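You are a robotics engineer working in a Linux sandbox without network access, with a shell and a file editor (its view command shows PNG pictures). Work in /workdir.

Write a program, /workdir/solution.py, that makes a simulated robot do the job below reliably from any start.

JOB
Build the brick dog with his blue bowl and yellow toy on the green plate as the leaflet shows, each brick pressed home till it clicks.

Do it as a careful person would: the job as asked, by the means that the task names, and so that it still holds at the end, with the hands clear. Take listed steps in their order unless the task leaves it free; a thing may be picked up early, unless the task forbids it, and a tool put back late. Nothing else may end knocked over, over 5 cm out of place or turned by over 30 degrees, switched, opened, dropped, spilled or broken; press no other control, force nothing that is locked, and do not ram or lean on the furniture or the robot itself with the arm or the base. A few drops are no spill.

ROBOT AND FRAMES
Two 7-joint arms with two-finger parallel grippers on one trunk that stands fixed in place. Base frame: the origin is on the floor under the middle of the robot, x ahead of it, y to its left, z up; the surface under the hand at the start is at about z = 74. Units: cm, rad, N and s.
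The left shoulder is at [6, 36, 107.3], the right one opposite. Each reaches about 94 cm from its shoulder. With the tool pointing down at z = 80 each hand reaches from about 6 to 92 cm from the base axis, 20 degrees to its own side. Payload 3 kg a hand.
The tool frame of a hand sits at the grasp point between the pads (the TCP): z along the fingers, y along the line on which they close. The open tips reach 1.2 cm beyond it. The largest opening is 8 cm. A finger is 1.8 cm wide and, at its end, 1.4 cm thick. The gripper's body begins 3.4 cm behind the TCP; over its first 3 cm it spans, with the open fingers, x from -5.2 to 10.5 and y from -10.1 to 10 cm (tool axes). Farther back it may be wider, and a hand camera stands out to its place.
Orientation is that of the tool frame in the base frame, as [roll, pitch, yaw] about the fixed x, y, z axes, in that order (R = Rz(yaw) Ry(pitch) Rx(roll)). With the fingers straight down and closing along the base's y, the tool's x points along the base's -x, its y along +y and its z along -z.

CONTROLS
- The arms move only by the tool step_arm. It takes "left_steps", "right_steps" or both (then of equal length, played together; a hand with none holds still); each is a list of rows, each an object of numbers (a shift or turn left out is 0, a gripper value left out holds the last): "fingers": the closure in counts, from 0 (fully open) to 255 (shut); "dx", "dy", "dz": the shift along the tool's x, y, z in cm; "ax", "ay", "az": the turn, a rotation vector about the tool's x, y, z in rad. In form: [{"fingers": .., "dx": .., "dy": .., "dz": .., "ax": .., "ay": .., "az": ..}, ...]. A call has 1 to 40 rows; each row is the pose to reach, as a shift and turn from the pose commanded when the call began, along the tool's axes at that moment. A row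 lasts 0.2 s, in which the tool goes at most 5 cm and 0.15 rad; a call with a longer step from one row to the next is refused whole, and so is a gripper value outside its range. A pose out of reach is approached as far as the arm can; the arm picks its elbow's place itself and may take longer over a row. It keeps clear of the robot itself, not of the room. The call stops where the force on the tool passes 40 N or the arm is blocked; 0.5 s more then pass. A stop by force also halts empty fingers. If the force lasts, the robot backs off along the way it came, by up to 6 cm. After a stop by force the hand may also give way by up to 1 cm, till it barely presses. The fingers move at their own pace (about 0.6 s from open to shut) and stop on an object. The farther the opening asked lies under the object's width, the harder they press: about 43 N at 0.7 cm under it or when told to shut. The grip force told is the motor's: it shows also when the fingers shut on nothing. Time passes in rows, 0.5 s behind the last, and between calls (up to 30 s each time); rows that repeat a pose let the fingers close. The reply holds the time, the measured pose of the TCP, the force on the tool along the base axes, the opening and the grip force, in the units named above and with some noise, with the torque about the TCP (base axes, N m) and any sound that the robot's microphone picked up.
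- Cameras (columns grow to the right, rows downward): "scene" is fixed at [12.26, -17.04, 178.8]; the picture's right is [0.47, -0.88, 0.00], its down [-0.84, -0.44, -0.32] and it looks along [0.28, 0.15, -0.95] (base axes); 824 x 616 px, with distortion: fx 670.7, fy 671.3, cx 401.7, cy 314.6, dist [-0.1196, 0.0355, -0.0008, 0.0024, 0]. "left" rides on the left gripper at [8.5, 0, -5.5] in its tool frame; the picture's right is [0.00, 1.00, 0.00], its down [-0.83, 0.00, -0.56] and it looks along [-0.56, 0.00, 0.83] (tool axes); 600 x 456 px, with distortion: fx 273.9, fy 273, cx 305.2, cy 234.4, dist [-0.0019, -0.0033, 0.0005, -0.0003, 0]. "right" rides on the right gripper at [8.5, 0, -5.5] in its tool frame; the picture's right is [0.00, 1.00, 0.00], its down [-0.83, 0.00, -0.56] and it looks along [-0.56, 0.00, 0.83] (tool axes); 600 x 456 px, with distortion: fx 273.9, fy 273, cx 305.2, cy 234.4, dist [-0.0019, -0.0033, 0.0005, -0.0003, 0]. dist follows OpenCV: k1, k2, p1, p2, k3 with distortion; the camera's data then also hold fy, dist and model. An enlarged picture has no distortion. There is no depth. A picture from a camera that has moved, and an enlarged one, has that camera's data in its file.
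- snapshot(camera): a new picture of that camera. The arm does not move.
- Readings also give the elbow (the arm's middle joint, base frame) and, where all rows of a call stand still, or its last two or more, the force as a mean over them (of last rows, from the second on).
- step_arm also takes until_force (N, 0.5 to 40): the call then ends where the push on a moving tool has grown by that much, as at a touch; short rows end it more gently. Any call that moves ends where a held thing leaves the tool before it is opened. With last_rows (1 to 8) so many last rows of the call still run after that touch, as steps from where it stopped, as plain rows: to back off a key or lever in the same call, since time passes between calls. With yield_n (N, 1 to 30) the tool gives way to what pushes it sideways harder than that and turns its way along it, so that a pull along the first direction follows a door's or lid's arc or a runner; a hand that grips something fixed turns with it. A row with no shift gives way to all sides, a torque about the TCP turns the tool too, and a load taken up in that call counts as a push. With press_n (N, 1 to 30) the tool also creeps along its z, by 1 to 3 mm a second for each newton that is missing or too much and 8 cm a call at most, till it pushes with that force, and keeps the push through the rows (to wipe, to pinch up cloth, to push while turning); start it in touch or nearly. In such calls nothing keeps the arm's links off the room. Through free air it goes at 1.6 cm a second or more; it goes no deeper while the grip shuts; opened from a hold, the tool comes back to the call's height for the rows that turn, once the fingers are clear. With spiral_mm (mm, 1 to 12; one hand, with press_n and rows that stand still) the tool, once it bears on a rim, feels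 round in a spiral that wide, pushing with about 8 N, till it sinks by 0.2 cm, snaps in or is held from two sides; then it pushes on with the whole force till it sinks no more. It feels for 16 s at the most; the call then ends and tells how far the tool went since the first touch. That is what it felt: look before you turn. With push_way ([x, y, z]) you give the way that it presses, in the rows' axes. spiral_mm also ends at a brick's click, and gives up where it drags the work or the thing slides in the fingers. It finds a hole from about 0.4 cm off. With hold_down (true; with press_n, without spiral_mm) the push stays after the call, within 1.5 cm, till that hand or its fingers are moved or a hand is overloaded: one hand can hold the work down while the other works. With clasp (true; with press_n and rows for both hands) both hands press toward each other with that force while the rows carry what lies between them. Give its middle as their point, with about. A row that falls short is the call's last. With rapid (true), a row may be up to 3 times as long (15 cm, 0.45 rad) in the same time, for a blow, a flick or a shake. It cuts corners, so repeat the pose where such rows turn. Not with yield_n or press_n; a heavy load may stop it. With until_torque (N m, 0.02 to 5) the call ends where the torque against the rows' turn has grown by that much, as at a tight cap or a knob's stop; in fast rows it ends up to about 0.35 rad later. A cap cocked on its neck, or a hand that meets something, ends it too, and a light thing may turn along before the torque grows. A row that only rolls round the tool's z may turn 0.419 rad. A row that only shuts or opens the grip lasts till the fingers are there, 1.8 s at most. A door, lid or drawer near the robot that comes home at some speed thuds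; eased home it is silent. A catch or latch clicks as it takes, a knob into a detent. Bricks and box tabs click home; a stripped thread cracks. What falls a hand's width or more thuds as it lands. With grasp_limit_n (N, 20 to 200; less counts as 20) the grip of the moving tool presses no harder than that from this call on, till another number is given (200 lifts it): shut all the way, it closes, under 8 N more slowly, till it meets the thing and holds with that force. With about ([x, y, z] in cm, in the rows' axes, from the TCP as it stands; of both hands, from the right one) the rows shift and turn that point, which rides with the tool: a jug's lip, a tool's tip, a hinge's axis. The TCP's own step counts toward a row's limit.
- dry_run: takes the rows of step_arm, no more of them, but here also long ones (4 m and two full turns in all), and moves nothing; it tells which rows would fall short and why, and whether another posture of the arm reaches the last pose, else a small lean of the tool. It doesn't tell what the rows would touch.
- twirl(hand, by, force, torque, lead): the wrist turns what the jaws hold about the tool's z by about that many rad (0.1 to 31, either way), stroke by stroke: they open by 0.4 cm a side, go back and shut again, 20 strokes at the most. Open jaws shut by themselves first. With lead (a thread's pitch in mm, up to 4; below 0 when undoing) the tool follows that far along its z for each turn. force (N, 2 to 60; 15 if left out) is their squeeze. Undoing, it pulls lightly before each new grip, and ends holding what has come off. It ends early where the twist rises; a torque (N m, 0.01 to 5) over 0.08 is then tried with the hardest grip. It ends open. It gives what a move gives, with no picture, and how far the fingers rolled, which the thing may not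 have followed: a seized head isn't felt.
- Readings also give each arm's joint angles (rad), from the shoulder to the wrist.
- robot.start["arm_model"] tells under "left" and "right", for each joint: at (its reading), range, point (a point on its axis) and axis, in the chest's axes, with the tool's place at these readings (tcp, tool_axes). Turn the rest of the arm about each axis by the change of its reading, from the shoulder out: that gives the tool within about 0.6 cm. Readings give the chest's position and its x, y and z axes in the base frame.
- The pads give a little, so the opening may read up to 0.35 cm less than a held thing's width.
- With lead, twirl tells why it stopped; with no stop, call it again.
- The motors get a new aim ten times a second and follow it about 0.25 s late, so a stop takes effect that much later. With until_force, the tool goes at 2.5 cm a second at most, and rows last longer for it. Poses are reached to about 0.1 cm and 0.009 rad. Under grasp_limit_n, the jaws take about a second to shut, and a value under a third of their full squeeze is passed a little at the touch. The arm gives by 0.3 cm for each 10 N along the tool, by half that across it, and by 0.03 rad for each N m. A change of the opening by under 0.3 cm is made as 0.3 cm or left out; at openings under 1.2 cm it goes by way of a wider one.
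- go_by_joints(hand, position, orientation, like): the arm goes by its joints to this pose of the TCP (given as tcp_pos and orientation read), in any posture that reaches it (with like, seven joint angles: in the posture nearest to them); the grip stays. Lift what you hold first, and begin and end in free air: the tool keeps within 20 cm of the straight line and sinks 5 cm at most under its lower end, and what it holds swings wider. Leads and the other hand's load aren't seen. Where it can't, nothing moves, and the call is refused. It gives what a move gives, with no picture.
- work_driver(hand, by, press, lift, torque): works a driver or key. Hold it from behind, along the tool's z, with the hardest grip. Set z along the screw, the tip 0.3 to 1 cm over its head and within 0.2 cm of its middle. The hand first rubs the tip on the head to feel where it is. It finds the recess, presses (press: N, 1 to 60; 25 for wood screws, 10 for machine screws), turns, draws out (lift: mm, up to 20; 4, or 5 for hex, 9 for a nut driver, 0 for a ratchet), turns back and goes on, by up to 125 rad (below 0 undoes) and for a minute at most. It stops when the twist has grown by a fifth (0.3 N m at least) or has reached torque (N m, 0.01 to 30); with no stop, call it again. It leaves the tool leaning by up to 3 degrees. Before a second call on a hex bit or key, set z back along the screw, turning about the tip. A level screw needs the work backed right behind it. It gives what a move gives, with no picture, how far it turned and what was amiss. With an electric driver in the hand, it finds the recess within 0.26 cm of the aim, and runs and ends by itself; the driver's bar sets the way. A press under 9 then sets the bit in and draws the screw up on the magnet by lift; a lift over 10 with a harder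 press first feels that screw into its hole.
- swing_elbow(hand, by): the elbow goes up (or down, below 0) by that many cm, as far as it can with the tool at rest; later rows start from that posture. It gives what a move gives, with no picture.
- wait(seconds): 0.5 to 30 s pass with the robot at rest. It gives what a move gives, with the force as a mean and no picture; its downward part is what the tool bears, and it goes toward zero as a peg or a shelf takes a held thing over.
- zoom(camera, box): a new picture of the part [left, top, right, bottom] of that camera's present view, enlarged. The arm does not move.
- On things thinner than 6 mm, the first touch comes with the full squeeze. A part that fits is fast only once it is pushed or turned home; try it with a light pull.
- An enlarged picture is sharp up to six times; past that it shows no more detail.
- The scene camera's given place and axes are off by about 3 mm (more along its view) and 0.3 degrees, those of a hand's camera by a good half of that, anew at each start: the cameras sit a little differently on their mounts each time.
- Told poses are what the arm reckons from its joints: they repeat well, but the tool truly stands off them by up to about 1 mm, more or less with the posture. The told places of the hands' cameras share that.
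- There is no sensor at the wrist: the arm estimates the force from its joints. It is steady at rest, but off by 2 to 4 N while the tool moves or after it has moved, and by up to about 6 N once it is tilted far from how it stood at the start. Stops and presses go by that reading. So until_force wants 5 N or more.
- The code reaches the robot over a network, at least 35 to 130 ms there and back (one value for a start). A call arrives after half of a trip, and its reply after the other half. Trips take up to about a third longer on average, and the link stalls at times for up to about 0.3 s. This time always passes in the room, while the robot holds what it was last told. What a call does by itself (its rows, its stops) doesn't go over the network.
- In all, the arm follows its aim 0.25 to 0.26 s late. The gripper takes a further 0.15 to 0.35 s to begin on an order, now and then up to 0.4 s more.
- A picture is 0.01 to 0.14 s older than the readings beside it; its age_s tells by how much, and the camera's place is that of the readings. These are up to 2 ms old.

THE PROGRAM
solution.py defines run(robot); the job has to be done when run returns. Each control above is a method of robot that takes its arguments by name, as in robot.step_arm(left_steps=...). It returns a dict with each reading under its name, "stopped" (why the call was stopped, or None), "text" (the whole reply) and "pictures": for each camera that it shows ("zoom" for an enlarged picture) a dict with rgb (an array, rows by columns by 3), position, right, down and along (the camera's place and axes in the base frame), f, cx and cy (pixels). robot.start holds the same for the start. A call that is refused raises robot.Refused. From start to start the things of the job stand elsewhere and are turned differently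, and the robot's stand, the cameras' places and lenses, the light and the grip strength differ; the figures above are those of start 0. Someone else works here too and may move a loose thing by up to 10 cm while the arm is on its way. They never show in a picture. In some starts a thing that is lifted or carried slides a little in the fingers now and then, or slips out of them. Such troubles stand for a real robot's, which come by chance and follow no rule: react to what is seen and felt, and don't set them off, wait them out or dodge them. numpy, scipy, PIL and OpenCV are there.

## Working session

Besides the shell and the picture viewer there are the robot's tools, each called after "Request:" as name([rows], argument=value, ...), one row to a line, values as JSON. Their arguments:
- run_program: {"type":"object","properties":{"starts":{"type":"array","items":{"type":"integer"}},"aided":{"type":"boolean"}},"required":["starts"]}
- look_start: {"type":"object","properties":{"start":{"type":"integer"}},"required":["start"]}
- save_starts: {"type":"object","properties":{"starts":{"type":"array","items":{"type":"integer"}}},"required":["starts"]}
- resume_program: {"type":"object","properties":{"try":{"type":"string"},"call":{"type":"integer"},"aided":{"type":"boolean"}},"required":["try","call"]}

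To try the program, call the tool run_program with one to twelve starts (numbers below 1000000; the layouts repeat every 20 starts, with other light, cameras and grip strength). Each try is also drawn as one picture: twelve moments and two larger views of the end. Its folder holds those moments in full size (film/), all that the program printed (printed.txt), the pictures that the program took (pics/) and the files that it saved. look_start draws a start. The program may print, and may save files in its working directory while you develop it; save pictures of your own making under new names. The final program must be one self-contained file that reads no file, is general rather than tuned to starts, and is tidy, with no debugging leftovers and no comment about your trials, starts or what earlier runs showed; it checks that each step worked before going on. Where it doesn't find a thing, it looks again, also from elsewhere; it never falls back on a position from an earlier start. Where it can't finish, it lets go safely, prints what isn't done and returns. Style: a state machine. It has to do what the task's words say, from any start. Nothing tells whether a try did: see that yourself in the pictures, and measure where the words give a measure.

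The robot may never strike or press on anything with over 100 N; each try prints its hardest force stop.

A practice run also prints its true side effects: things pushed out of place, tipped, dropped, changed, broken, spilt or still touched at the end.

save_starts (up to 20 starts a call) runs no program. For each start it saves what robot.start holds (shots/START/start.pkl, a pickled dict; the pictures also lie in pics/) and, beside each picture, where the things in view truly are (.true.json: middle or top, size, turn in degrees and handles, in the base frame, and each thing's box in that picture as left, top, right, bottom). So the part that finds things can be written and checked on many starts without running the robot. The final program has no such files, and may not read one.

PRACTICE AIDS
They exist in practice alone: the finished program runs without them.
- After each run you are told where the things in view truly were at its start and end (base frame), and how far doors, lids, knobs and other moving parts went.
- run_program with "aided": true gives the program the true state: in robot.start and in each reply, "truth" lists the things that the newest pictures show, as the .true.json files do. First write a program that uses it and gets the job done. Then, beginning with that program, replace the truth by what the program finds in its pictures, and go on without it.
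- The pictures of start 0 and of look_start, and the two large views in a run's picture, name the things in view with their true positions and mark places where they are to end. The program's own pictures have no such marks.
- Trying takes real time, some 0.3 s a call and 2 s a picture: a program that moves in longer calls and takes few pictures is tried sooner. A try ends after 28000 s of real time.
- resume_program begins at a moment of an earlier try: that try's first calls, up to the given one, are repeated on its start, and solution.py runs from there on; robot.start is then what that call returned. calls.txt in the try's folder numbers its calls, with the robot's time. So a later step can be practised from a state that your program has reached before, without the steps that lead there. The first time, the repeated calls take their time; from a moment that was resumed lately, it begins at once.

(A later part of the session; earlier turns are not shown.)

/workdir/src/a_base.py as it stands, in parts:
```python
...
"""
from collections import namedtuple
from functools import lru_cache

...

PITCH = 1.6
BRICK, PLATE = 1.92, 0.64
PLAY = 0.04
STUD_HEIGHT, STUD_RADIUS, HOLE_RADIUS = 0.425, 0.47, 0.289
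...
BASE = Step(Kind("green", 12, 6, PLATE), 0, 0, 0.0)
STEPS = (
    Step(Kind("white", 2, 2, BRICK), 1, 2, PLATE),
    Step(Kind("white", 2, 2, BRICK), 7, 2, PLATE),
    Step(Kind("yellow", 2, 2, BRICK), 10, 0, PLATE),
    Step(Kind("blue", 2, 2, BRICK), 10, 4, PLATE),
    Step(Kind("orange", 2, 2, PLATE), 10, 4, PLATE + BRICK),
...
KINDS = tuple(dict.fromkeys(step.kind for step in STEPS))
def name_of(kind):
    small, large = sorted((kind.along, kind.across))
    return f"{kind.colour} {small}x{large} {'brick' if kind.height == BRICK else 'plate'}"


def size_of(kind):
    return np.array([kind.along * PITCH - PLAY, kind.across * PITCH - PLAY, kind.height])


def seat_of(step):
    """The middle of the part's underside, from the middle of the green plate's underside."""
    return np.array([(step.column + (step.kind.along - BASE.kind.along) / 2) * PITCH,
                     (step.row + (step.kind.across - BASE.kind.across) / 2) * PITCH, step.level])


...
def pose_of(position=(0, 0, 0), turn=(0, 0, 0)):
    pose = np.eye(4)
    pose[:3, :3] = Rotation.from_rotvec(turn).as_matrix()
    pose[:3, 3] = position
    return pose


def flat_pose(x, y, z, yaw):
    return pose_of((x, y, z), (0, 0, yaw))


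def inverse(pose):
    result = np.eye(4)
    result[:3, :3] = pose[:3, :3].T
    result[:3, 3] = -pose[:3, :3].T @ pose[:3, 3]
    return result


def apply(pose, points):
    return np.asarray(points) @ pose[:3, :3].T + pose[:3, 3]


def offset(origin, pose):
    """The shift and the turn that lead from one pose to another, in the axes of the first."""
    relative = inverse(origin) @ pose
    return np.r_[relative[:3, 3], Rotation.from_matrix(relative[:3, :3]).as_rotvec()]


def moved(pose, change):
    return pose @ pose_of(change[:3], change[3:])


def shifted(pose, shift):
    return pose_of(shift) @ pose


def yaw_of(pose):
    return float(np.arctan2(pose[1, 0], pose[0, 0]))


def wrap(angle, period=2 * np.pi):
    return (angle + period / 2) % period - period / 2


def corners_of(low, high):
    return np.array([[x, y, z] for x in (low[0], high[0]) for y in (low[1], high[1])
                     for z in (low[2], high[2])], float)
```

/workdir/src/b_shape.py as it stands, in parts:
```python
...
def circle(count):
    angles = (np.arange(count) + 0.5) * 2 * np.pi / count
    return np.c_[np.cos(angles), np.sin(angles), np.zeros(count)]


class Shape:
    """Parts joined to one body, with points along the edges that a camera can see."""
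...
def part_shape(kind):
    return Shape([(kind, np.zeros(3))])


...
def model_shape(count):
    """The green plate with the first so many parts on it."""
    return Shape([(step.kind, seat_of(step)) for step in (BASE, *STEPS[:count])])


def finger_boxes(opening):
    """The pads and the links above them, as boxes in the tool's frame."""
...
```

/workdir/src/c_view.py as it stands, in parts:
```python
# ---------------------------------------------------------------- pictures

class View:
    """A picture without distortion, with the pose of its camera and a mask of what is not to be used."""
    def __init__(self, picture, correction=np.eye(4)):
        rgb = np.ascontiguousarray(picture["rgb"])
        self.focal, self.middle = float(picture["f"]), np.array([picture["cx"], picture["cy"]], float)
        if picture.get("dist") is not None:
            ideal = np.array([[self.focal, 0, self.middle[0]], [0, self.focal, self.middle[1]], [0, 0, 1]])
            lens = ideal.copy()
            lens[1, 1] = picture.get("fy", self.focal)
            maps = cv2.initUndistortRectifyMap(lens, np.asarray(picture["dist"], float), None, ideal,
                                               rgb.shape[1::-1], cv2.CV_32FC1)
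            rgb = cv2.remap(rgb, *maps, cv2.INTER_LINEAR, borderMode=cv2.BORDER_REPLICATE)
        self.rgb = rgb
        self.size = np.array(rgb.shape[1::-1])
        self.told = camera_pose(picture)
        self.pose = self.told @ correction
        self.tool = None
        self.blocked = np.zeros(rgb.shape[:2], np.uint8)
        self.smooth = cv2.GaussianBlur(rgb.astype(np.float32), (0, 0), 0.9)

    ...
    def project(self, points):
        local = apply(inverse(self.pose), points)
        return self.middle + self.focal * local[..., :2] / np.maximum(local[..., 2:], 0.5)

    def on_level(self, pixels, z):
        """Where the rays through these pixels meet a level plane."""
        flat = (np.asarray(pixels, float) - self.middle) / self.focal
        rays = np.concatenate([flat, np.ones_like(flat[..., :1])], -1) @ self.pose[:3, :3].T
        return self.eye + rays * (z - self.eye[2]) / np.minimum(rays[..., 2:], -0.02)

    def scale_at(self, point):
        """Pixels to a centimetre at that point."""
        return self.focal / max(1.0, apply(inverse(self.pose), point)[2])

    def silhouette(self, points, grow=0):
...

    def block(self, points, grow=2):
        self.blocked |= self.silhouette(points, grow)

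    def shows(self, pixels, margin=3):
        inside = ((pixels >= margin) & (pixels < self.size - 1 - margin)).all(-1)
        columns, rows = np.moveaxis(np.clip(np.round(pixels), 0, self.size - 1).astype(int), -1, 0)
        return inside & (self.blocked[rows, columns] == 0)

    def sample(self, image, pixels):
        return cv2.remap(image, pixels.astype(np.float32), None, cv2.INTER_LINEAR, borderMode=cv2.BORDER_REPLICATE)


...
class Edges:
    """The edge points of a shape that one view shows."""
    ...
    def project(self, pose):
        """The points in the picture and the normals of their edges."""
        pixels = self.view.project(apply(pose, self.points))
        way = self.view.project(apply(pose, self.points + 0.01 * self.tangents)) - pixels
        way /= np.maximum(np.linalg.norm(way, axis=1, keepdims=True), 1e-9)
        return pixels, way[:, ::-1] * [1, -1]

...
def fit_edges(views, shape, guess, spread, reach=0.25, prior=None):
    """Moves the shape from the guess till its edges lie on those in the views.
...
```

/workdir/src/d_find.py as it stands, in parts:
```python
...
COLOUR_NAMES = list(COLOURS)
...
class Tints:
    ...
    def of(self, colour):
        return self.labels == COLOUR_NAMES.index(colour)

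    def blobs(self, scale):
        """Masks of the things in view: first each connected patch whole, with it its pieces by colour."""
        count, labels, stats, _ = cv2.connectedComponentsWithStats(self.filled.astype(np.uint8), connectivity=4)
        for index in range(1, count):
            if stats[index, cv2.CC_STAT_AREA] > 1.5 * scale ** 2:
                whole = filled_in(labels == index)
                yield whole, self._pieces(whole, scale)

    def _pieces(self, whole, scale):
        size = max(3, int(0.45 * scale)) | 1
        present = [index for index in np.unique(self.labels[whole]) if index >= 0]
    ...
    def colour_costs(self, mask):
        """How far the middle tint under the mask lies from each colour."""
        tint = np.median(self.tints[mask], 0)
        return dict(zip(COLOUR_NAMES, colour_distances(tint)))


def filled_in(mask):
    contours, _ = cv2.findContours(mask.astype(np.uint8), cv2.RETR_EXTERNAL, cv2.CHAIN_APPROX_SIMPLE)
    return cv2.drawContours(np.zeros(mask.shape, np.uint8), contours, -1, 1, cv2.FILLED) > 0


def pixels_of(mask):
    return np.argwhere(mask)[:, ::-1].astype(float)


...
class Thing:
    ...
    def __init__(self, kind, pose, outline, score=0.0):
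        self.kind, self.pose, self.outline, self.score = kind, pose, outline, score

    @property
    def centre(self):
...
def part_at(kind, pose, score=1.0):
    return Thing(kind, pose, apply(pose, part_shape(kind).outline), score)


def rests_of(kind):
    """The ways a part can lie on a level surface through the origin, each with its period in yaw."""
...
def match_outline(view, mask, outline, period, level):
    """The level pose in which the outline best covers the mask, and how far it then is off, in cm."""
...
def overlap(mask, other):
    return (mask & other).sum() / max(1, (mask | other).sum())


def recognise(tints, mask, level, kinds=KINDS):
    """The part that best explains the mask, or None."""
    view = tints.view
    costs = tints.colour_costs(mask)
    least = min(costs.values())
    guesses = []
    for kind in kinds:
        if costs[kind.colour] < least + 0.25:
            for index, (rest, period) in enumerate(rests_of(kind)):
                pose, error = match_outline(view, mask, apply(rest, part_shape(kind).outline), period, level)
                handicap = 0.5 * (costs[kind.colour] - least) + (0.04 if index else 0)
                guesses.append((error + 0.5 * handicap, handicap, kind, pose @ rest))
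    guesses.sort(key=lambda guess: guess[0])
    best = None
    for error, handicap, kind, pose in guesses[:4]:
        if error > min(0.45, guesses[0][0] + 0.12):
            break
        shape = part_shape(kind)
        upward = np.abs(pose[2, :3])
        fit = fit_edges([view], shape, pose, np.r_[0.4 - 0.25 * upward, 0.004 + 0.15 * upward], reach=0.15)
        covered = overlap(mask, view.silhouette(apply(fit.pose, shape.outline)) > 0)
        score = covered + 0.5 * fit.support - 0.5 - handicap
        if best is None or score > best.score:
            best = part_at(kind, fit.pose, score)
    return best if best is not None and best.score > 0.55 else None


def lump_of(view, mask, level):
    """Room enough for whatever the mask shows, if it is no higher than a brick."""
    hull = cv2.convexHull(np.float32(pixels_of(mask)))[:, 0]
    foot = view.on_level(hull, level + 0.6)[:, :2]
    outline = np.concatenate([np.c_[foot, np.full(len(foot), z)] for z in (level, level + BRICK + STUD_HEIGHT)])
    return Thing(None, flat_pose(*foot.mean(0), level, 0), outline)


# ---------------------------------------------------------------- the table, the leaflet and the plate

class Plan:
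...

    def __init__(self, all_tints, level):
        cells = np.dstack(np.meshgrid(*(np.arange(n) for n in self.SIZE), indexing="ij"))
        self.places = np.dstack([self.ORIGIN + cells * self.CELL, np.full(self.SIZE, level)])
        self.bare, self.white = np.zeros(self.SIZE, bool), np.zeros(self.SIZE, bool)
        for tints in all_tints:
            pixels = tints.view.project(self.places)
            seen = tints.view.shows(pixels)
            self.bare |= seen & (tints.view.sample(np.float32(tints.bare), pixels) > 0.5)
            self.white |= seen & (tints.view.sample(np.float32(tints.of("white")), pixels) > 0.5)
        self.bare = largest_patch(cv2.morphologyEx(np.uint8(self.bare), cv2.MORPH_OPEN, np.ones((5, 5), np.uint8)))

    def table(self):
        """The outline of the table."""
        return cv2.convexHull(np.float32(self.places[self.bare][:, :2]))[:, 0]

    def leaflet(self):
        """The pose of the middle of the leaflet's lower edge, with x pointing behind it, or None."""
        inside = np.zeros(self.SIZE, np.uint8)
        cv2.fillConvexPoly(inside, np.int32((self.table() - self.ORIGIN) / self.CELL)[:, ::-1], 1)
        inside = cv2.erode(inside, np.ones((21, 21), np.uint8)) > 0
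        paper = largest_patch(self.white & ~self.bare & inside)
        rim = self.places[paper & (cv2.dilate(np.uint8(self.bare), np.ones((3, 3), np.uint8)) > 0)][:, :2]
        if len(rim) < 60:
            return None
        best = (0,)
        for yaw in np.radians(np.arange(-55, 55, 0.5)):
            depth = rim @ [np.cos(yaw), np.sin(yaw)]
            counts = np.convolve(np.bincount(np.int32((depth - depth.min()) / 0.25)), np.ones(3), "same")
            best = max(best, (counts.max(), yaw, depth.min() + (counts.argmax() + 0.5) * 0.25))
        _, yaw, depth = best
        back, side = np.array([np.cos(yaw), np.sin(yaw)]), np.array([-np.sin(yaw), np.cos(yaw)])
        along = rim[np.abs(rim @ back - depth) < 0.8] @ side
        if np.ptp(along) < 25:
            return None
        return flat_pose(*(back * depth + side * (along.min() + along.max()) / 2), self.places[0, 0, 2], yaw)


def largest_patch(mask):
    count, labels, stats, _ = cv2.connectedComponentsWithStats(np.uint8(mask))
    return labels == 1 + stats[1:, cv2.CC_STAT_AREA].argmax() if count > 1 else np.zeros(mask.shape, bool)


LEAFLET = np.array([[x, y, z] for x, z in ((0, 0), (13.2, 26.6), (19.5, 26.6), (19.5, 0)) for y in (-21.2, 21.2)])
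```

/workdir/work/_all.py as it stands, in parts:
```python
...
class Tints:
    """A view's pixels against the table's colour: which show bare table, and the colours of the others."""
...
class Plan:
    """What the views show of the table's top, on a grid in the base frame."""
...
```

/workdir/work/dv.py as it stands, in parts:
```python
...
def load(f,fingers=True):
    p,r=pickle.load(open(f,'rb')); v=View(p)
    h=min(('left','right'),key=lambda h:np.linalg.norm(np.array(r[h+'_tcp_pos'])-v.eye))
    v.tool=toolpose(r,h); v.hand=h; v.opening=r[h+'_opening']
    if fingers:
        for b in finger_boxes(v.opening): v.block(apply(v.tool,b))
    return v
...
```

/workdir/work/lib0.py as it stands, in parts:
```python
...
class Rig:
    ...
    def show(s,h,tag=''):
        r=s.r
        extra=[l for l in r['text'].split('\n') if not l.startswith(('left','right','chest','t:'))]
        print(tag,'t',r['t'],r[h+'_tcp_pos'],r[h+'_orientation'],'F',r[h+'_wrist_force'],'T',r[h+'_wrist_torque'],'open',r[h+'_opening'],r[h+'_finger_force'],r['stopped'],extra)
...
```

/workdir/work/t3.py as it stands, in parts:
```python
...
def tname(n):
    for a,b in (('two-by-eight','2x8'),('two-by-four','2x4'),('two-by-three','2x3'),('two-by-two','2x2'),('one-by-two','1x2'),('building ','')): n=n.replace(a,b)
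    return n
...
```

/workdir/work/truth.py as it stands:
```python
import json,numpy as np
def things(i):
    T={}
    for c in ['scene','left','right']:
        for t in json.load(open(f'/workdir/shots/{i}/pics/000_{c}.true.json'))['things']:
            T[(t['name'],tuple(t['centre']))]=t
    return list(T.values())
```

```bash
cd /workdir
python - <<'E'
import re
p='src/a_base.py'; s=open(p).read()
s=s.replace("from collections import namedtuple\n","from collections import Counter, namedtuple\nfrom enum import Enum, auto\n")
s=s.replace("PITCH = 1.6\n","TABLE = 74.0\nPITCH = 1.6\n")
s=s.replace('''def yaw_of(pose):''','''def raised(pose, height):
    return shifted(pose, (0, 0, height))


def distance(pose, other):
    return float(np.linalg.norm(pose[:3, 3] - other[:3, 3]))


def yaw_of(pose):''')
s=s.replace('''def wrap(angle''','''def levelled(pose):
    return flat_pose(*pose[:2, 3], TABLE, yaw_of(pose))


def hand_pose(position, heading, lean=0.0):
    """The tool pointing down, its camera looking along the heading; a lean above 0 lifts the camera."""
    return pose_of(position, (0, 0, heading)) @ pose_of(turn=(0, np.pi + lean, 0))


def heading_of(tool):
    return float(np.arctan2(-tool[0, 1], tool[1, 1]))


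def wrap(angle''')
open(p,'w').write(s)

p='src/b_shape.py'; s=open(p).read()
s=s.rstrip()+'''


def box_points(low, high, step=0.7):
    """Points all over the faces of a box."""
    axes = [np.linspace(a, b, int(abs(b - a) / step) + 2) for a, b in zip(low, high)]
    grid = np.stack(np.meshgrid(*axes, indexing="ij"), -1)
    outer = np.ones(grid.shape[:3], bool)
    outer[1:-1, 1:-1, 1:-1] = False
    return grid[outer]


HAND_BODY = np.concatenate([
    box_points((-2.4, -10.3, -7.0), (2.4, 10.3, -3.4)),
    box_points((-3.3, -10.3, -11.0), (3.3, 10.3, -7.0), 1.5),
    box_points((-5.3, -1.9, -8.0), (-2.4, 1.9, -4.0)),
    box_points((2.4, -1.5, -10.0), (10.8, 1.5, -4.3)),
    *(circle(40) * radius + [0, 0, z] for radius, z in ((10.0, -11.0), (10.0, -16.0), (7.0, -22.0))),
])


def hand_points(opening):
    """Points all over the hand, in the tool's frame."""
    fingers = [box_points((-0.9, side * (opening / 2 + inner), back), (0.9, side * (opening / 2 + outer), front), 0.45)
               for side in (-1, 1)
               for inner, outer, back, front in ((0, 1.4, -0.4, 1.2), (0, 2.0, -1.1, -0.7), (1.0, 2.6, -3.4, -1.5))]
    return np.concatenate([HAND_BODY, *fingers])


'''
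open(p,'w').write(s)

p='src/d_find.py'; s=open(p).read()
s=s.replace(''' or None."""
    view = tints.view
    costs''',''' or None. It counts as upright wherever its studs show."""
    view = tints.view
    costs''')
a=s.index('def recognise'); b=s.index('def lump_of')
s=s[:a]+'''def stud_evidence(view, kind, pose):
    """How plainly, from 0 to 1, the view shows the studs of a part in that pose."""
    edges = Edges(view, part_shape(kind), pose)
    studs = edges.sort != Shape.BOX
    return float(edges.agreement(pose)[studs].mean()) if studs.sum() > 10 else 0.0


def recognise(tints, mask):
    """The part that best explains the mask, or None. Where studs show on its top, it stands upright."""
    costs = tints.colour_costs(mask)
    least = min(costs.values())
    handicaps = {kind: 0.5 * (costs[kind.colour] - least) for kind in KINDS if costs[kind.colour] < least + 0.25}
    upright = best_part(tints.view, mask, handicaps, slice(0, 1))
    if upright and upright.score > 0.65 and stud_evidence(tints.view, upright.kind, upright.pose) > 0.35:
        return upright
    tumbled = best_part(tints.view, mask, handicaps, slice(1, None))
    if tumbled and tumbled.score > (upright.score + 0.15 if upright else 0.7):
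        return tumbled
    return upright


def best_part(view, mask, handicaps, rests):
    guesses = []
    for kind, handicap in handicaps.items():
        for rest, period in list(rests_of(kind))[rests]:
            pose, error = match_outline(view, mask, apply(rest, part_shape(kind).outline), period, TABLE)
            guesses.append((error + 0.5 * handicap, kind, pose @ rest))
    guesses.sort(key=lambda guess: guess[0])
    parts = []
    for error, kind, pose in guesses[:3]:
        if error < min(0.45, guesses[0][0] + 0.12):
            shape, upward = part_shape(kind), np.abs(pose[2, :3])
            fit = fit_edges([view], shape, pose, np.r_[0.4 - 0.3 * upward, 0.004 + 0.15 * upward], reach=0.15)
            covered = overlap(mask, view.silhouette(apply(fit.pose, shape.outline)) > 0)
            parts.append(part_at(kind, fit.pose, covered + 0.5 * fit.support - 0.5 - handicaps[kind]))
    return max((part for part in parts if part.score > 0.55), key=lambda part: part.score, default=None)


'''+s[b:]
s=s.replace("def lump_of(view, mask, level):","def lump_of(view, mask):").replace("level + 0.6","TABLE + 0.6").replace("for z in (level, level + BRICK + STUD_HEIGHT)","for z in (TABLE, TABLE + BRICK + STUD_HEIGHT)").replace("flat_pose(*foot.mean(0), level, 0)","flat_pose(*foot.mean(0), TABLE, 0)")
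s=s.replace("def __init__(self, all_tints, level):","def __init__(self, all_tints):").replace("np.full(self.SIZE, level)","np.full(self.SIZE, TABLE)").replace("self.places[0, 0, 2], yaw)","TABLE, yaw)")
s=s.replace("back * depth + side","back * (depth - 0.6) + side")
s=s.replace('''        self.kind, self.pose, self.outline, self.score = kind, pose, outline, score
''','''        self.kind, self.pose, self.outline, self.score = kind, pose, outline, score
        self.inspected = False
''')
s=s.replace('''    def blobs(self, scale):
        """Masks of the things in view: first each connected patch whole, with it its pieces by colour."""
        count, labels, stats, _ = cv2.connectedComponentsWithStats(self.filled.astype(np.uint8), connectivity=4)
        for index in range(1, count):
            if stats[index, cv2.CC_STAT_AREA] > 1.5 * scale ** 2:
                whole = filled_in(labels == index)
                yield whole, self._pieces(whole, scale)

    def _pieces(self, whole, scale):
''','''    def blobs(self, wanted):
        """The connected patches that are no bare table, within a mask, each with its pixels to a centimetre."""
        count, labels, stats, middles = cv2.connectedComponentsWithStats(np.uint8(self.filled & wanted), connectivity=4)
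        for index in range(1, count):
            scale = self.view.scale_at(self.view.on_level(middles[index], TABLE + 1))
            if stats[index, cv2.CC_STAT_AREA] > 1.5 * scale ** 2:
                yield filled_in(labels == index), scale

    def pieces(self, whole, scale):
        """A patch cut up by its colours, or nothing if it has but one."""
''')
s=s.replace("the table, the leaflet and the plate","the table and the leaflet")
open(p,'w').write(s)
E
cat > src/e_model.py <<'E'
# ---------------------------------------------------------------- the green plate and what is built on it

def paint_model(view, pose, count):
    """For each pixel the number of the model's part that shows there: 0 for the plate, -1 for none."""
    owners = np.full(view.blocked.shape, -1, np.int8)
    boxes = model_shape(count).boxes
    eye = apply(inverse(pose), view.eye)
    for index in sorted(range(len(boxes)), key=lambda i: (round(boxes[i][0][2], 1), -abs(sum(boxes[i])[0] / 2 - eye[0]))):
        low, high = boxes[index]
        owners[view.silhouette(apply(pose, corners_of(low, high + [0, 0, 0.15]))) > 0] = index
    return owners


STEP_COLOURS = np.int8([COLOUR_NAMES.index(step.kind.colour) for step in (BASE, *STEPS)])


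def colour_agreement(tints, pose, count):
    """How well, from 0 to 1, the view's colours agree with the model in that pose, and on how many cm^2."""
    owners = paint_model(tints.view, pose, count)
    expected = (owners >= 0) & (tints.view.blocked == 0)
    same = expected & (tints.labels == STEP_COLOURS[owners])
    total = (expected | tints.of("green")).sum()
    share = (0.6 * same.sum() + 0.4 * (expected & tints.filled).sum()) / max(1, total)
    return share, total / tints.view.scale_at(pose[:3, 3]) ** 2


def plate_guesses(tints):
    """Poses in which the plate would cover the green that the view shows."""
    green = cv2.morphologyEx(np.uint8(tints.of("green")), cv2.MORPH_OPEN, np.ones((3, 3), np.uint8)) > 0
    green &= largest_patch(cv2.dilate(np.uint8(green), np.ones((15, 15), np.uint8)))
    if green.sum() < 400:
        return
    places = tints.view.on_level(pixels_of(green), TABLE + PLATE)[:, :2]
    middle, extent, angle = cv2.minAreaRect(np.float32(places))
    for quarter in range(4):
        seen = flat_pose(*middle, TABLE, np.radians(angle) + quarter * np.pi / 2)
        spare = (size_of(BASE.kind)[:2] - (extent[::-1] if quarter % 2 else extent)) / 2
        if spare.min() > -1.5:
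            for x in {-spare[0], spare[0]} if abs(spare[0]) > 0.3 else {0}:
                for y in {-spare[1], spare[1]} if abs(spare[1]) > 0.3 else {0}:
                    yield seen @ pose_of((x, y, 0))


def fit_model(views, count, guess, reach):
    return fit_edges(views, model_shape(count), guess, (1, 1, 0.12, 0.004, 0.004, 0.2), reach, levelled(guess))


def find_model(tints, count, known=None):
    """The fit of the model in the view, or None. The studs repeat, so the colours choose among the likely poses."""
    def agreement(pose):
        return colour_agreement(tints, pose, count)[0]

    guesses = sorted(plate_guesses(tints), key=agreement, reverse=True)[:2]
    fits = [] if known is None else [fit_model([tints.view], count, known, 0.3)]
    for guess in guesses:
        if fits and distance(guess, fits[0].pose) < 0.6 and abs(wrap(yaw_of(guess) - yaw_of(fits[0].pose))) < 0.06:
            break
        fits.append(fit_model([tints.view], count, guess, 0.45))
    marks = [agreement(fit.pose) + 0.3 * fit.support for fit in fits]
    if known is not None and distance(fits[0].pose, known) < 0.6:
        marks[0] += 0.02
    best = fits[int(np.argmax(marks))] if fits else None
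    return best if best and best.support > 0.3 and agreement(best.pose) > 0.7 else None


E
cat > src/f_room.py <<'E'
# ---------------------------------------------------------------- what stands where

class Room:
    """The table, the leaflet, the model and the loose things, as last seen."""

    def __init__(self):
        self.table = self.leaflet = self.model = None
        self.built = 0
        self.things = []

    def block_surroundings(self, view):
        if self.table is not None:
            corners = np.c_[self.table, np.full(len(self.table), TABLE)]
            ring = np.concatenate([np.linspace(a, b, 40) for a, b in zip(corners, np.roll(corners, 1, 0))])
            floor = np.concatenate([ring, self._floor()])
            view.blocked |= 1 - view.silhouette_ahead(np.concatenate([floor, floor + [0, 0, 2.5]]))
        if self.leaflet is not None:
            paper = np.concatenate([np.linspace(a, b, 12) for a in LEAFLET for b in LEAFLET])
            view.blocked |= view.silhouette_ahead(apply(self.leaflet, paper), 4)

    def _floor(self):
        (x0, y0), (x1, y1) = self.table.min(0), self.table.max(0)
        return np.array([[x, y, TABLE] for x in np.arange(x0, x1, 4.0) for y in np.arange(y0, y1, 4.0)
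                         if self.inset((x, y)) > 0])

    def inset(self, place):
        """How far the place lies inside the table's edge."""
        return cv2.pointPolygonTest(self.table, (float(place[0]), float(place[1])), True)

    def model_mask(self, view):
        grow = 2 * int(0.2 * view.scale_at(self.model[:3, 3])) + 3
        return cv2.dilate(np.uint8(paint_model(view, self.model, self.built) >= 0), np.ones((grow, grow), np.uint8)) > 0

    def unexplained(self, tints):
        """Forgets the things that the view shows to be gone; gives the patches that no known thing accounts for."""
        view = tints.view
        model = self.model_mask(view)
        explained = model.copy()
        for thing in list(self.things):
            pixels = view.project(thing.outline)
            in_view = view.shows(pixels).mean()
            if in_view == 0 or not view.ahead(thing.outline).all():
                continue
            shown = (view.silhouette(thing.outline) > 0) & (view.blocked == 0) & ~model
            scale = view.scale_at(thing.centre)
            filled = tints.filled[shown].mean() if shown.sum() > 1.5 * scale ** 2 else 1.0
            if in_view == 1 and (filled < 0.7 or thing.kind is None) or in_view > 0.5 and filled < 0.25:
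                self.things.remove(thing)
            else:
                explained |= view.silhouette(thing.outline, int(0.45 * scale) + 1) > 0
        return list(tints.blobs(~explained))

    def read(self, tints, wanted):
        """Takes note of the things in the patches that reach into the mask, and gives them."""
        view = tints.view
        found = []
        for whole, scale in tints.blobs(~self.model_mask(view)):
            if not (whole & wanted).any():
                continue
            part = recognise(tints, whole) if view.shows_whole(whole) else None
            pieces = tints.pieces(whole, scale) if part is None or part.score < 0.75 else []
            parts = [recognise(tints, piece) if view.shows_whole(piece) else None for piece in pieces]
            if any(other and other.score > (part.score if part else 0) for other in parts):
                found += [other or lump_of(view, piece) for other, piece in zip(parts, pieces) if (piece & wanted).any()]
            else:
                found.append(part or lump_of(view, whole))
        return [thing for thing in found if self.add(thing)]

    def add(self, thing):
        """A part takes the place of what was thought to lie there; a lump does not push out a part."""
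        near = [other for other in self.things if np.linalg.norm((other.centre - thing.centre)[:2]) < 1.6]
        if thing.kind is None and any(other.kind for other in near):
            return False
        thing.inspected = any(other.inspected for other in near)
        self.things = [other for other in self.things if other not in near] + [thing]
        return True


class Relief:
    """The height of everything on the table round some places."""

    CELL, BORDER = 0.2, 22.0

    def __init__(self, room, places, built, ignored=None):
        places = np.atleast_2d(places)[:, :2]
        self.origin = places.min(0) - self.BORDER
        self.size = np.int32((np.ptp(places, axis=0) + 2 * self.BORDER) / self.CELL)
        self.heights = np.zeros(self.size, np.float32)
        self.grown = {}
        solids = [thing.outline for thing in room.things if thing is not ignored]
        if built is not None:
            solids += [apply(room.model, corners_of(low, high + [0, 0, STUD_HEIGHT]))
                       for low, high in model_shape(built).boxes]
        for solid in sorted(solids, key=lambda points: points[:, 2].max()):
            hull = cv2.convexHull(np.float32((solid[:, 1::-1] - self.origin[::-1]) / self.CELL))
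            cv2.fillConvexPoly(self.heights, np.int32(np.round(hull * 8)), solid[:, 2].max() - TABLE, shift=3)
        if room.leaflet is not None:
            x, y = (self.origin[axis] - room.leaflet[axis, 3] + np.arange(self.size[axis]) * self.CELL for axis in (0, 1))
            back, side = (np.add.outer(x * room.leaflet[0, axis], y * room.leaflet[1, axis]) for axis in (0, 1))
            depth, half, top = LEAFLET.max(0)
            paper = np.clip(back * LEAFLET_SLOPE, 0, top) * (back < depth + 1) * (np.abs(side) < half + 1)
            self.heights = np.maximum(self.heights, np.float32(paper))

    def gaps(self, points, margin):
        """How far each point lies over whatever is within the margin of it."""
        if margin not in self.grown:
            size = 2 * round(margin / self.CELL) + 1
            wide = cv2.dilate(self.heights, cv2.getStructuringElement(cv2.MORPH_ELLIPSE, (size, size)))
            self.grown[margin] = TABLE + wide + 0.5 * margin * (wide > 0)
        cells = np.clip(np.int32(np.round((points[..., :2] - self.origin) / self.CELL)), 0, self.size - 1)
        return points[..., 2] - self.grown[margin][cells[..., 0], cells[..., 1]]

    def crowding(self, points):
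        """A cost for how near the points come to anything; infinite where they would touch."""
        for margin, cost in ((1.2, 0.0), (0.8, 0.5), (0.4, 2.0), (0.2, 6.0)):
            if self.gaps(points, margin).min() > 0:
                return cost
        return np.inf


E
python - <<'E'
p='/workdir/src/c_view.py'; s=open(p).read()
s=s.replace('''    def block(self, points, grow=2):''','''    def ahead(self, points):
        return apply(inverse(self.pose), points)[..., 2] > 2.0

    def silhouette_ahead(self, points, grow=0):
        """The silhouette of a body that is given by many points and may reach behind the camera."""
        points = points[self.ahead(points)]
        return self.silhouette(points, grow) if len(points) > 2 else np.zeros_like(self.blocked)

    def block(self, points, grow=2):''')
s=s.replace('''    def sample(self, image''','''    def shows_whole(self, mask):
        return self.shows(pixels_of(cv2.dilate(np.uint8(mask), np.ones((5, 5), np.uint8))), 1).all()

    def sample(self, image''')
s=s.replace("        self.tool = None\n","")
open(p,'w').write(s)
p='/workdir/src/d_find.py'; s=open(p).read()
s=s.replace("LEAFLET = np.array(","LEAFLET_SLOPE = 26.6 / 13.2\nLEAFLET = np.array(").rstrip()+"\n\n\n"
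open(p,'w').write(s)
E
cat > src/g_arm.py <<'E'
# ---------------------------------------------------------------- the arms

Load = namedtuple("Load", "kind pose")
SHOULDERS = {"left": np.array([6.0, 36.0]), "right": np.array([6.0, -36.0])}
WRIST_MIDDLE = {"left": -0.8, "right": 0.8}
WRIST_RANGE, WRIST_HEIGHT = 2.7, 20.7
ROW_SHIFT, ROW_TURN = 3.8, 0.135
STIFFNESS = 33.0
TOUCH = 9.0


def line(start, goal, step=ROW_SHIFT):
    """The poses of a straight move, one for each row."""
    change = offset(start, goal)
    count = int(np.ceil(max(np.linalg.norm(change[:3]) / step, np.linalg.norm(change[3:]) / ROW_TURN, 1e-6)))
    return [moved(start, change * (index + 1) / count) for index in range(count)]


class Arm:
    """One arm with its gripper and its camera."""

    def __init__(self, robot, side):
        self.robot, self.side, self.shoulder = robot, side, SHOULDERS[side]
        self.reply = robot.start
        # The pose last commanded, which rows count from, and the variance of what is known of its position.
        self.aim, self.doubt = self.tool, 0.05 ** 2
        self.load = None
        self.table_tint = None
        self.correction = np.eye(4)
        self.lens = View(robot.snapshot(camera=side)["pictures"][side])
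        self.mount = inverse(self.tool) @ self.lens.told

    @property
    def tool(self):
        turn = Rotation.from_euler("xyz", self.reply[f"{self.side}_orientation"]).as_rotvec()
        return pose_of(self.reply[f"{self.side}_tcp_pos"], turn)

    @property
    def opening(self):
        return self.reply[f"{self.side}_opening"]

    @property
    def clicked(self):
        return "click" in str(self.reply.get("heard", ""))

    def points(self):
        """Points all over the hand and what it holds, in the tool's frame."""
        points = hand_points(self.opening)
        if self.load:
            size = size_of(self.load.kind)
            points = np.r_[points, apply(self.load.pose, box_points(-size * [0.5, 0.5, 0], size * [0.5, 0.5, 1]))]
        return points

    # ---- reach

    def bearing(self, place):
        return np.arctan2(place[..., 1] - self.shoulder[1], place[..., 0] - self.shoulder[0])

    def wrist_turn(self, tool):
        """How far the last joint stands from the middle of its range."""
        return wrap(heading_of(tool) - self.bearing(tool[:3, 3] - WRIST_HEIGHT * tool[:3, 2]) - WRIST_MIDDLE[self.side])

    def strain(self, tool):
        """A cost for how near the pose lies to the arm's limits; infinite beyond them."""
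        radius = np.linalg.norm((tool[:3, 3] - WRIST_HEIGHT * tool[:3, 2])[:2] - self.shoulder)
        turn = abs(self.wrist_turn(tool))
        if not 25.5 < radius < 79 or turn > WRIST_RANGE:
            return np.inf
        cramped = max(0, 36 - radius) * max(0, abs(wrap(self.wrist_turn(tool) + WRIST_MIDDLE[self.side])) - 2.0)
        return max(0, 29 - radius) + 0.5 * max(0, radius - 68) + 3 * max(0, turn - 2.3) + 0.4 * cramped

    def reaches(self, poses):
        return "fall short" not in self.robot.dry_run(**{f"{self.side}_steps": self._rows(poses)})["text"]

    # ---- moves

    def _rows(self, poses, opening=None):
        rows = [dict(zip(("dx", "dy", "dz", "ax", "ay", "az"), map(float, offset(self.aim, pose)))) for pose in poses]
        if opening is not None:
            for row in rows:
                row["fingers"] = round(255 * (1 - opening / 8))
        return rows

    def play(self, poses, opening=None, pushing=False, **options):
        """Goes through the poses, one to a row. Tells whether it got to the last."""
        for first in range(0, len(poses), 20):
            part = poses[first:first + 20]
            self.reply = self.robot.step_arm(**{f"{self.side}_steps": self._rows(part, opening)}, **options)
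            self.doubt += (0.003 * distance(self.aim, part[-1])) ** 2 + 0.008 ** 2
            self.aim = part[-1]
            error = offset(self.aim, self.tool)
            astray = not pushing and (np.linalg.norm(error[:3]) > 0.8 or np.linalg.norm(error[3:]) > 0.05)
            if self.reply["stopped"] or astray:
                self.aim, self.doubt = self.tool, 0.05 ** 2
                return False
            if not pushing:
                gain = self.doubt / (self.doubt + 0.03 ** 2)
                self.aim = moved(self.aim, error * np.repeat((gain, 0.2), 3))
                self.doubt *= 1 - gain
        return True

    def go(self, goal, step=ROW_SHIFT, opening=None):
        return self.play(line(self.aim, goal, step) + [goal], opening)

    def feel(self, goal, step=0.45):
        """Goes straight to the goal, slowly, and stops at a touch."""
        return self.play(line(self.aim, goal, step), until_force=TOUCH)

    def set_fingers(self, opening, pushing=False):
        self.play([self.aim], opening, pushing)

    def travel(self, goal, room, opening=None):
        """Goes to the goal over whatever is in the way."""
        routes = [self._route(goal, room, bow) for bow in ((0, 9, 18) if room.leaflet is not None else (0,))]
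        return self.play(min(routes, key=len), opening)

    def _route(self, goal, room, bow):
        """The rows of a way that bows away from the leaflet by so much and rises as far as it has to."""
        start = self.aim
        shares = np.linspace(0, 1, 48)
        places = start[:2, 3] + np.outer(shares, goal[:2, 3] - start[:2, 3])
        if bow:
            places -= bow * np.outer(np.minimum(1, 4 * np.minimum(shares, 1 - shares)), room.leaflet[:2, 0])
            shares = np.clip(2 * shares - 0.5, 0, 1)
        radii = np.linalg.norm(places - self.shoulder, axis=1, keepdims=True)
        places = self.shoulder + (places - self.shoulder) * np.maximum(1, min(31, radii[0, 0], radii[-1, 0]) / radii)
        bearings = self.bearing(places)
        turn = wrap(heading_of(goal) - bearings[-1] - WRIST_MIDDLE[self.side])
        turn -= wrap(heading_of(start) - bearings[0] - WRIST_MIDDLE[self.side])
        headings = heading_of(start) + bearings - bearings[0] + shares * turn
        first, last = (pose_of(turn=(0, 0, -heading_of(pose))) @ shifted(pose, -pose[:3, 3]) for pose in (start, goal))
        poses = [flat_pose(*place, 0, heading) @ moved(first, share * offset(first, last))
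                 for place, heading, share in zip(places, headings, shares)]
        relief, points = Relief(room, places, room.built if room.model is not None else None), self.points()
        needed = np.array([1.2 - relief.gaps(apply(pose, points), 1.6).min() for pose in poses])
        needed = np.maximum(needed, min(start[2, 3], goal[2, 3]))
        needed[0], needed[-1] = max(needed[0], start[2, 3]), max(needed[-1], goal[2, 3])
        lengths = np.array([max(distance(a, b) / ROW_SHIFT, np.linalg.norm(offset(a, b)[3:]) / ROW_TURN)
                            for a, b in zip(poses, poses[1:])])
        marks = np.r_[0, np.cumsum(lengths)]
        heights = (needed - 0.6 * ROW_SHIFT * np.abs(marks[:, None] - marks)).max(1)
        poses = [raised(pose, height) for pose, height in zip(poses, heights)]
        rows = line(start, poses[0]) + [poses[0]] if heights[0] > start[2, 3] + 0.5 else []
        for mark in np.linspace(0, marks[-1], int(np.ceil(marks[-1] + 1e-6)) + 1)[1:]:
            index = min(np.searchsorted(marks, mark, "right") - 1, len(lengths) - 1)
            share = (mark - marks[index]) / max(lengths[index], 1e-9)
            pose = moved(poses[index], share * offset(poses[index], poses[index + 1]))
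            rows += line(rows[-1] if rows else start, pose, 4.8)
        return rows + ([poses[-1]] + line(poses[-1], goal) if heights[-1] > goal[2, 3] + 0.01 else []) + [goal]

    # ---- pictures

    def view(self, points=None):
        """A new picture, enlarged round the points if any are given, with the fingers masked out."""
        if points is None:
            picture = self.robot.snapshot(camera=self.side)["pictures"][self.side]
        else:
            picture = self.robot.zoom(camera=self.side, box=self._box_round(points))["pictures"]["zoom"]
        view = View(picture, self.correction)
        view.tool = view.told @ inverse(self.mount)
        for box in finger_boxes(self.opening):
            view.block(apply(view.tool, box))
        return view

    def _box_round(self, points):
        self.lens.pose = self.tool @ self.mount @ self.correction
        size = self.lens.size
        pixels = np.clip(self.lens.project(points), 0, size)
        low, high = pixels.min(0), pixels.max(0)
        half = size / 2 * np.clip(((high - low + 30) / size).max(), 0.2, 1)
        middle = np.clip((low + high) / 2, half, size - half)
        return [int(round(value)) for value in (*(middle - half), *(middle + half))]

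    def block_load(self, view):
        if self.load:
            outline = apply(view.tool @ self.load.pose, part_shape(self.load.kind).outline)
            view.block(outline, int(0.15 * view.scale_at(view.tool[:3, 3])) + 1)

    def learn_camera(self, view, model):
        """The plate lies level on the table: where a close view says otherwise, the camera sits off its told place."""
        better = levelled(model) @ inverse(model) @ view.pose
        self.correction = moved(self.correction, 0.5 * offset(view.pose, better))


E
cat > src/h_plan.py <<'E'
# ---------------------------------------------------------------- choosing grasps and places

# A way to take a thing: the tool's pose, the opening beforehand, and how the part will then sit in the hand.
# It is ready if the part can go from it straight onto the model.
Grasp = namedtuple("Grasp", "cost arm tool opening load ready")
DETOUR = 10.0
HOVER = 7.0
RELEASE = 0.9


def grip_height(kind, lean=0.0):
    """How high over the part's underside the TCP holds it."""
    return (0.65 if kind.height == BRICK else 0.14) + 1.2 * np.cos(lean) + 0.9 * abs(np.sin(lean))


def grasps(room, arms, thing, built, plain=False):
    """The ways to take an upright part, the best first; unless plain, also askew, leaning or by its other sides."""
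    kind, pose = thing.kind, levelled(thing.pose)
    relief = Relief(room, pose[:3, 3], built, thing)
    skews = (0,) if plain or kind.along > 3 else (0, -0.3, 0.3, -0.55, 0.55)
    found = []
    for quarter in range(4):
        crosswise = quarter % 2 and kind.along != kind.across
        if crosswise and (plain or kind.along > 4):
            continue
        part = pose if kind.along != kind.across else pose @ flat_pose(0, 0, 0, quarter * np.pi / 2)
        for lean in (0,) if plain else (0, 0.3, -0.25, 0.55):
            square = hand_pose(apply(pose, (0, 0, grip_height(kind, lean))), yaw_of(pose) + quarter * np.pi / 2, lean)
            for skew in skews:
                tool = hand_pose(square[:3, 3], heading_of(square) + skew, lean)
                strains = [arm.strain(tool) for arm in arms]
                if min(strains) == np.inf:
                    continue
                width = np.ptp(thing.outline @ tool[:3, 1])
                crowding, opening = min((relief.crowding(apply(tool, hand_points(width + spare))) + cost, width + spare)
                                        for spare, cost in ((1.6, 0), (0.8, 0.7)))
                ready = not (crosswise or lean)
                cost = crowding + (0 if ready else DETOUR) + 14 * abs(skew) + 8 * abs(lean)
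                found += [Grasp(cost + strain, arm, tool, opening, Load(kind, inverse(square) @ part), ready)
                          for arm, strain in zip(arms, strains) if cost + strain < np.inf and opening <= 8]
    return sorted(found, key=lambda grasp: grasp.cost)


def seat_pose(model, step, quarter):
    return model @ flat_pose(*seat_of(step), quarter * np.pi / 2)


def seatings(room, arm, load):
    """The ways to set the load on the next step's seat, the best first: each a cost and the part's quarter turns."""
    step = STEPS[room.built]
    relief = Relief(room, room.model[:3, 3], None)
    beside_dog = seat_of(step)[1] != 0
    found = []
    for quarter in range(4) if beside_dog else (0, 2):
        tool = seat_pose(room.model, step, quarter) @ inverse(load.pose)
        camera = apply(inverse(room.model), apply(tool, (6, 0, 0)))
        off_plate = np.maximum(np.abs(camera[:2]) - size_of(BASE.kind)[:2] / 2, 0).sum()
        cost = relief.crowding(apply(tool, hand_points(2 * PITCH + RELEASE))) + arm.strain(tool) + 0.3 * off_plate
        if cost < np.inf:
            found.append((cost + 0.1 * abs(arm.wrist_turn(tool) - arm.wrist_turn(arm.aim)), quarter))
    return sorted(found)


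def sidestep(count):
    """The way, in the model's axes, that leads from that step's seat away from a neighbour that touches it."""
    step = STEPS[count]
    for other in STEPS[:count]:
        if other.row == step.row and other.level + other.kind.height > step.level + 0.1:
            if other.column + other.kind.along == step.column:
                return np.array([1.0, 0, 0])
            if other.column == step.column + step.kind.along:
                return np.array([-1.0, 0, 0])
    return np.zeros(3)


def free_spot(room, arm, taker, load):
    """A tool pose in which the arm can set its load down so that the taker gets at it at any time, or None."""
    (x0, y0), (x1, y1) = room.table.min(0), room.table.max(0)
    places = [np.array([x, y]) for x in np.arange(x0, x1, 3.0) for y in np.arange(y0, y1, 3.0)]
    outline = part_shape(load.kind).outline
    radius = np.linalg.norm(outline[:, :2], axis=1).max()
    places = [place for place in places if room.inset(place) > radius + 4
              and 33 < np.linalg.norm(place - taker.shoulder) < 68 and 31 < np.linalg.norm(place - arm.shoulder) < 70]
    if not places:
        return None
    places.sort(key=lambda place: np.linalg.norm(place - arm.aim[:2, 3]) + 0.5 * np.linalg.norm(place - room.model[:2, 3]))
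    relief = Relief(room, np.array(places), len(STEPS))
    plain = hand_pose((0, 0, grip_height(load.kind)), 0)
    for tolerated in (0.0, 1.0, 4.0):
        for place in places:
            for yaw in np.arange(8) * np.pi / 4:
                part = flat_pose(*place, TABLE, yaw)
                tool = part @ inverse(load.pose)
                if relief.gaps(apply(part, outline) + [0, 0, 0.01], 2.4).min() < 0 or arm.strain(tool) > tolerated:
                    continue
                again = min(relief.crowding(apply(turned @ plain, hand_points(4.8))) + taker.strain(turned @ plain)
                            for turned in (part, part @ flat_pose(0, 0, 0, np.pi)))
                if again + relief.crowding(apply(tool, hand_points(arm.opening + 1.6))) <= tolerated:
                    return tool
    return None


E
cd work; cat > t5.py <<'E'
from dv import *
from truth import things
import time,re
def tname(n):
    for a,b in (('two-by-eight','2x8'),('two-by-four','2x4'),('two-by-three','2x3'),('two-by-two','2x2'),('one-by-two','1x2'),('building ','')): n=n.replace(a,b)
    return n
KN={name_of(k):k for k in KINDS}
class A(Arm):
    def __init__(s,side): s.side=side;s.shoulder=SHOULDERS[side];s.aim=hand_pose((36,s.shoulder[1],100),0);s.load=None;s.reply={side+'_opening':3.1}
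arms=[A('left'),A('right')]
def room_of(i):
    R=Room();R.table=np.float32([[27,-90],[95,-90],[95,70],[27,70]])
    for t in things(i):
        y=np.radians(t['yaw']);c=t['centre']
        if t['name']=='leaflet':
            y=wrap(y+np.pi/2,np.pi);R.leaflet=flat_pose(c[0],c[1],74,y)@pose_of((-9.65,0,0))
        elif 'base' in t['name']: R.model=flat_pose(c[0],c[1],74,y)
        elif tname(t['name']) in KN:
            k=KN[tname(t['name'])];R.things.append(part_at(k,flat_pose(c[0],c[1],74,y+(np.pi/2 if k.along==1 else 0))))
    return R
if __name__=='__main__':
  for i in range(20):
    R=room_of(i);t0=time.time();out=[];n=len(R.things)
    for b,st in enumerate(STEPS):
        R.built=b
        T=[t for t in R.things if t.kind==st.kind]
        if not T: continue
        G=[(grasps(R,arms,t,b),t) for t in T];G.sort(key=lambda g:g[0][0].cost if g[0] else 99)
        g,t=G[0]
        if not g or g[0].cost>3:
            g0=grasps(R,arms,t,min(b,5))
            out.append('pick%d:%.1f/%.1f'%(b,g[0].cost if g else 99,g0[0].cost if g0 else 99))
        R.things.remove(t)
        L=Load(st.kind,inverse(hand_pose((0,0,grip_height(st.kind)),0)))
        s=seatings(R,arms[1],L)
        if not s or s[0][0]>2.5: out.append('seat%d:%.1f'%(b,s[0][0] if s else 99))
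    print(i,n,R.leaflet is not None,' '.join(out),round(time.time()-t0,1))
E
python t5.py
```

```text
0 15 False pick9:5.1/5.1 1.1
1 15 False  1.0
2 14 True pick5:99.0/99.0 pick6:10.0/10.0 pick16:12.0/12.0 1.2
3 15 False pick11:7.7/0.0 1.1
4 15 False  1.0
5 15 False  1.0
6 15 False  1.1
7 15 False  1.1
8 15 False  1.0
9 15 False pick11:7.7/0.0 1.1
10 15 False  1.1
11 15 False pick7:3.4/3.4 1.2
12 15 False  1.0
13 15 False  1.0
14 15 False  1.0
15 15 False  1.1
16 15 False  1.0
17 15 False pick3:12.4/12.4 pick13:6.2/0.0 1.2
18 15 False  1.1
19 15 False  1.1
```

```bash
cd /workdir/work; python - <<'E'
from t5 import *
for t in things(2):
    if t['name']=='leaflet' or 'eight' in t['name'] or 'four' in t['name'] or 'base' in t['name'] or 'black one' in t['name']: print(t)
V=[load(f) for f in sorted(glob.glob(f'../runs/007_start2/p*sv.pkl'))]
P=Plan([Tints(v) for v in V]);L=P.leaflet();print(L[:2,3],np.degrees(yaw_of(L)));R=room_of(2);print(R.leaflet[:2,3],np.degrees(yaw_of(R.leaflet)))
for t in R.things: print(name_of(t.kind),apply(inverse(L),t.centre)[:2].round(1),end='; ')
E
```

```text
{'name': 'green base plate', 'centre': [45.3, -21.6, 74.5], 'size': [19.2, 9.6, 1.1], 'yaw': -140.0, 'tilt': 0, 'foot_top_z': [74.0, 75.1], 'box': [348, -4, 475, 83]}
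{'name': 'brown two-by-eight building plate', 'centre': [66.9, -43.8, 74.5], 'size': [12.8, 3.2, 1.1], 'yaw': -19.0, 'tilt': 0, 'foot_top_z': [74.0, 75.1], 'box': [199, 121, 236, 208]}
{'name': 'brown two-by-four brick', 'centre': [60.4, -25.8, 75.2], 'size': [6.4, 3.2, 2.3], 'yaw': 71.0, 'tilt': 0, 'foot_top_z': [74.0, 76.3], 'box': [315, 101, 370, 144]}
{'name': 'black one-by-two brick', 'centre': [63.2, 1.2, 75.2], 'size': [3.2, 1.6, 2.3], 'yaw': -155.0, 'tilt': 0, 'foot_top_z': [74.0, 76.3], 'box': [525, 130, 547, 160]}
{'name': 'leaflet', 'centre': [77.0, -13.7, 87.3], 'size': [42.0, 19.3, 26.5], 'yaw': -91.0, 'tilt': 0, 'foot_top_z': [74.0, 100.5], 'box': [262, 168, 621, 414]}
[ 67.487 -13.359] -1.0
[ 67.351 -13.532] -1.0000000000000013
white 2x2 brick [-20.4 -32.4]; white 2x2 brick [-34.4 -34.8]; blue 2x2 brick [-34.2 -43.6]; yellow 2x2 brick [-6.7  7.6]; brown 2x8 plate [ -0.1 -30.4]; orange 2x2 plate [-30.7  15.8]; brown 2x4 brick [ -6.9 -12.6]; white 2x2 brick [-36.1  -4.3]; brown 2x2 brick [-15.2  13.1]; black 2x2 plate [-21.8  19.4]; red 2x2 plate [-33.2 -29.1]; white 1x2 plate [-12.3 -31.1]; brown 2x2 brick [-10.9  21.3]; black 1x2 brick [-4.5 14.5]; 
```

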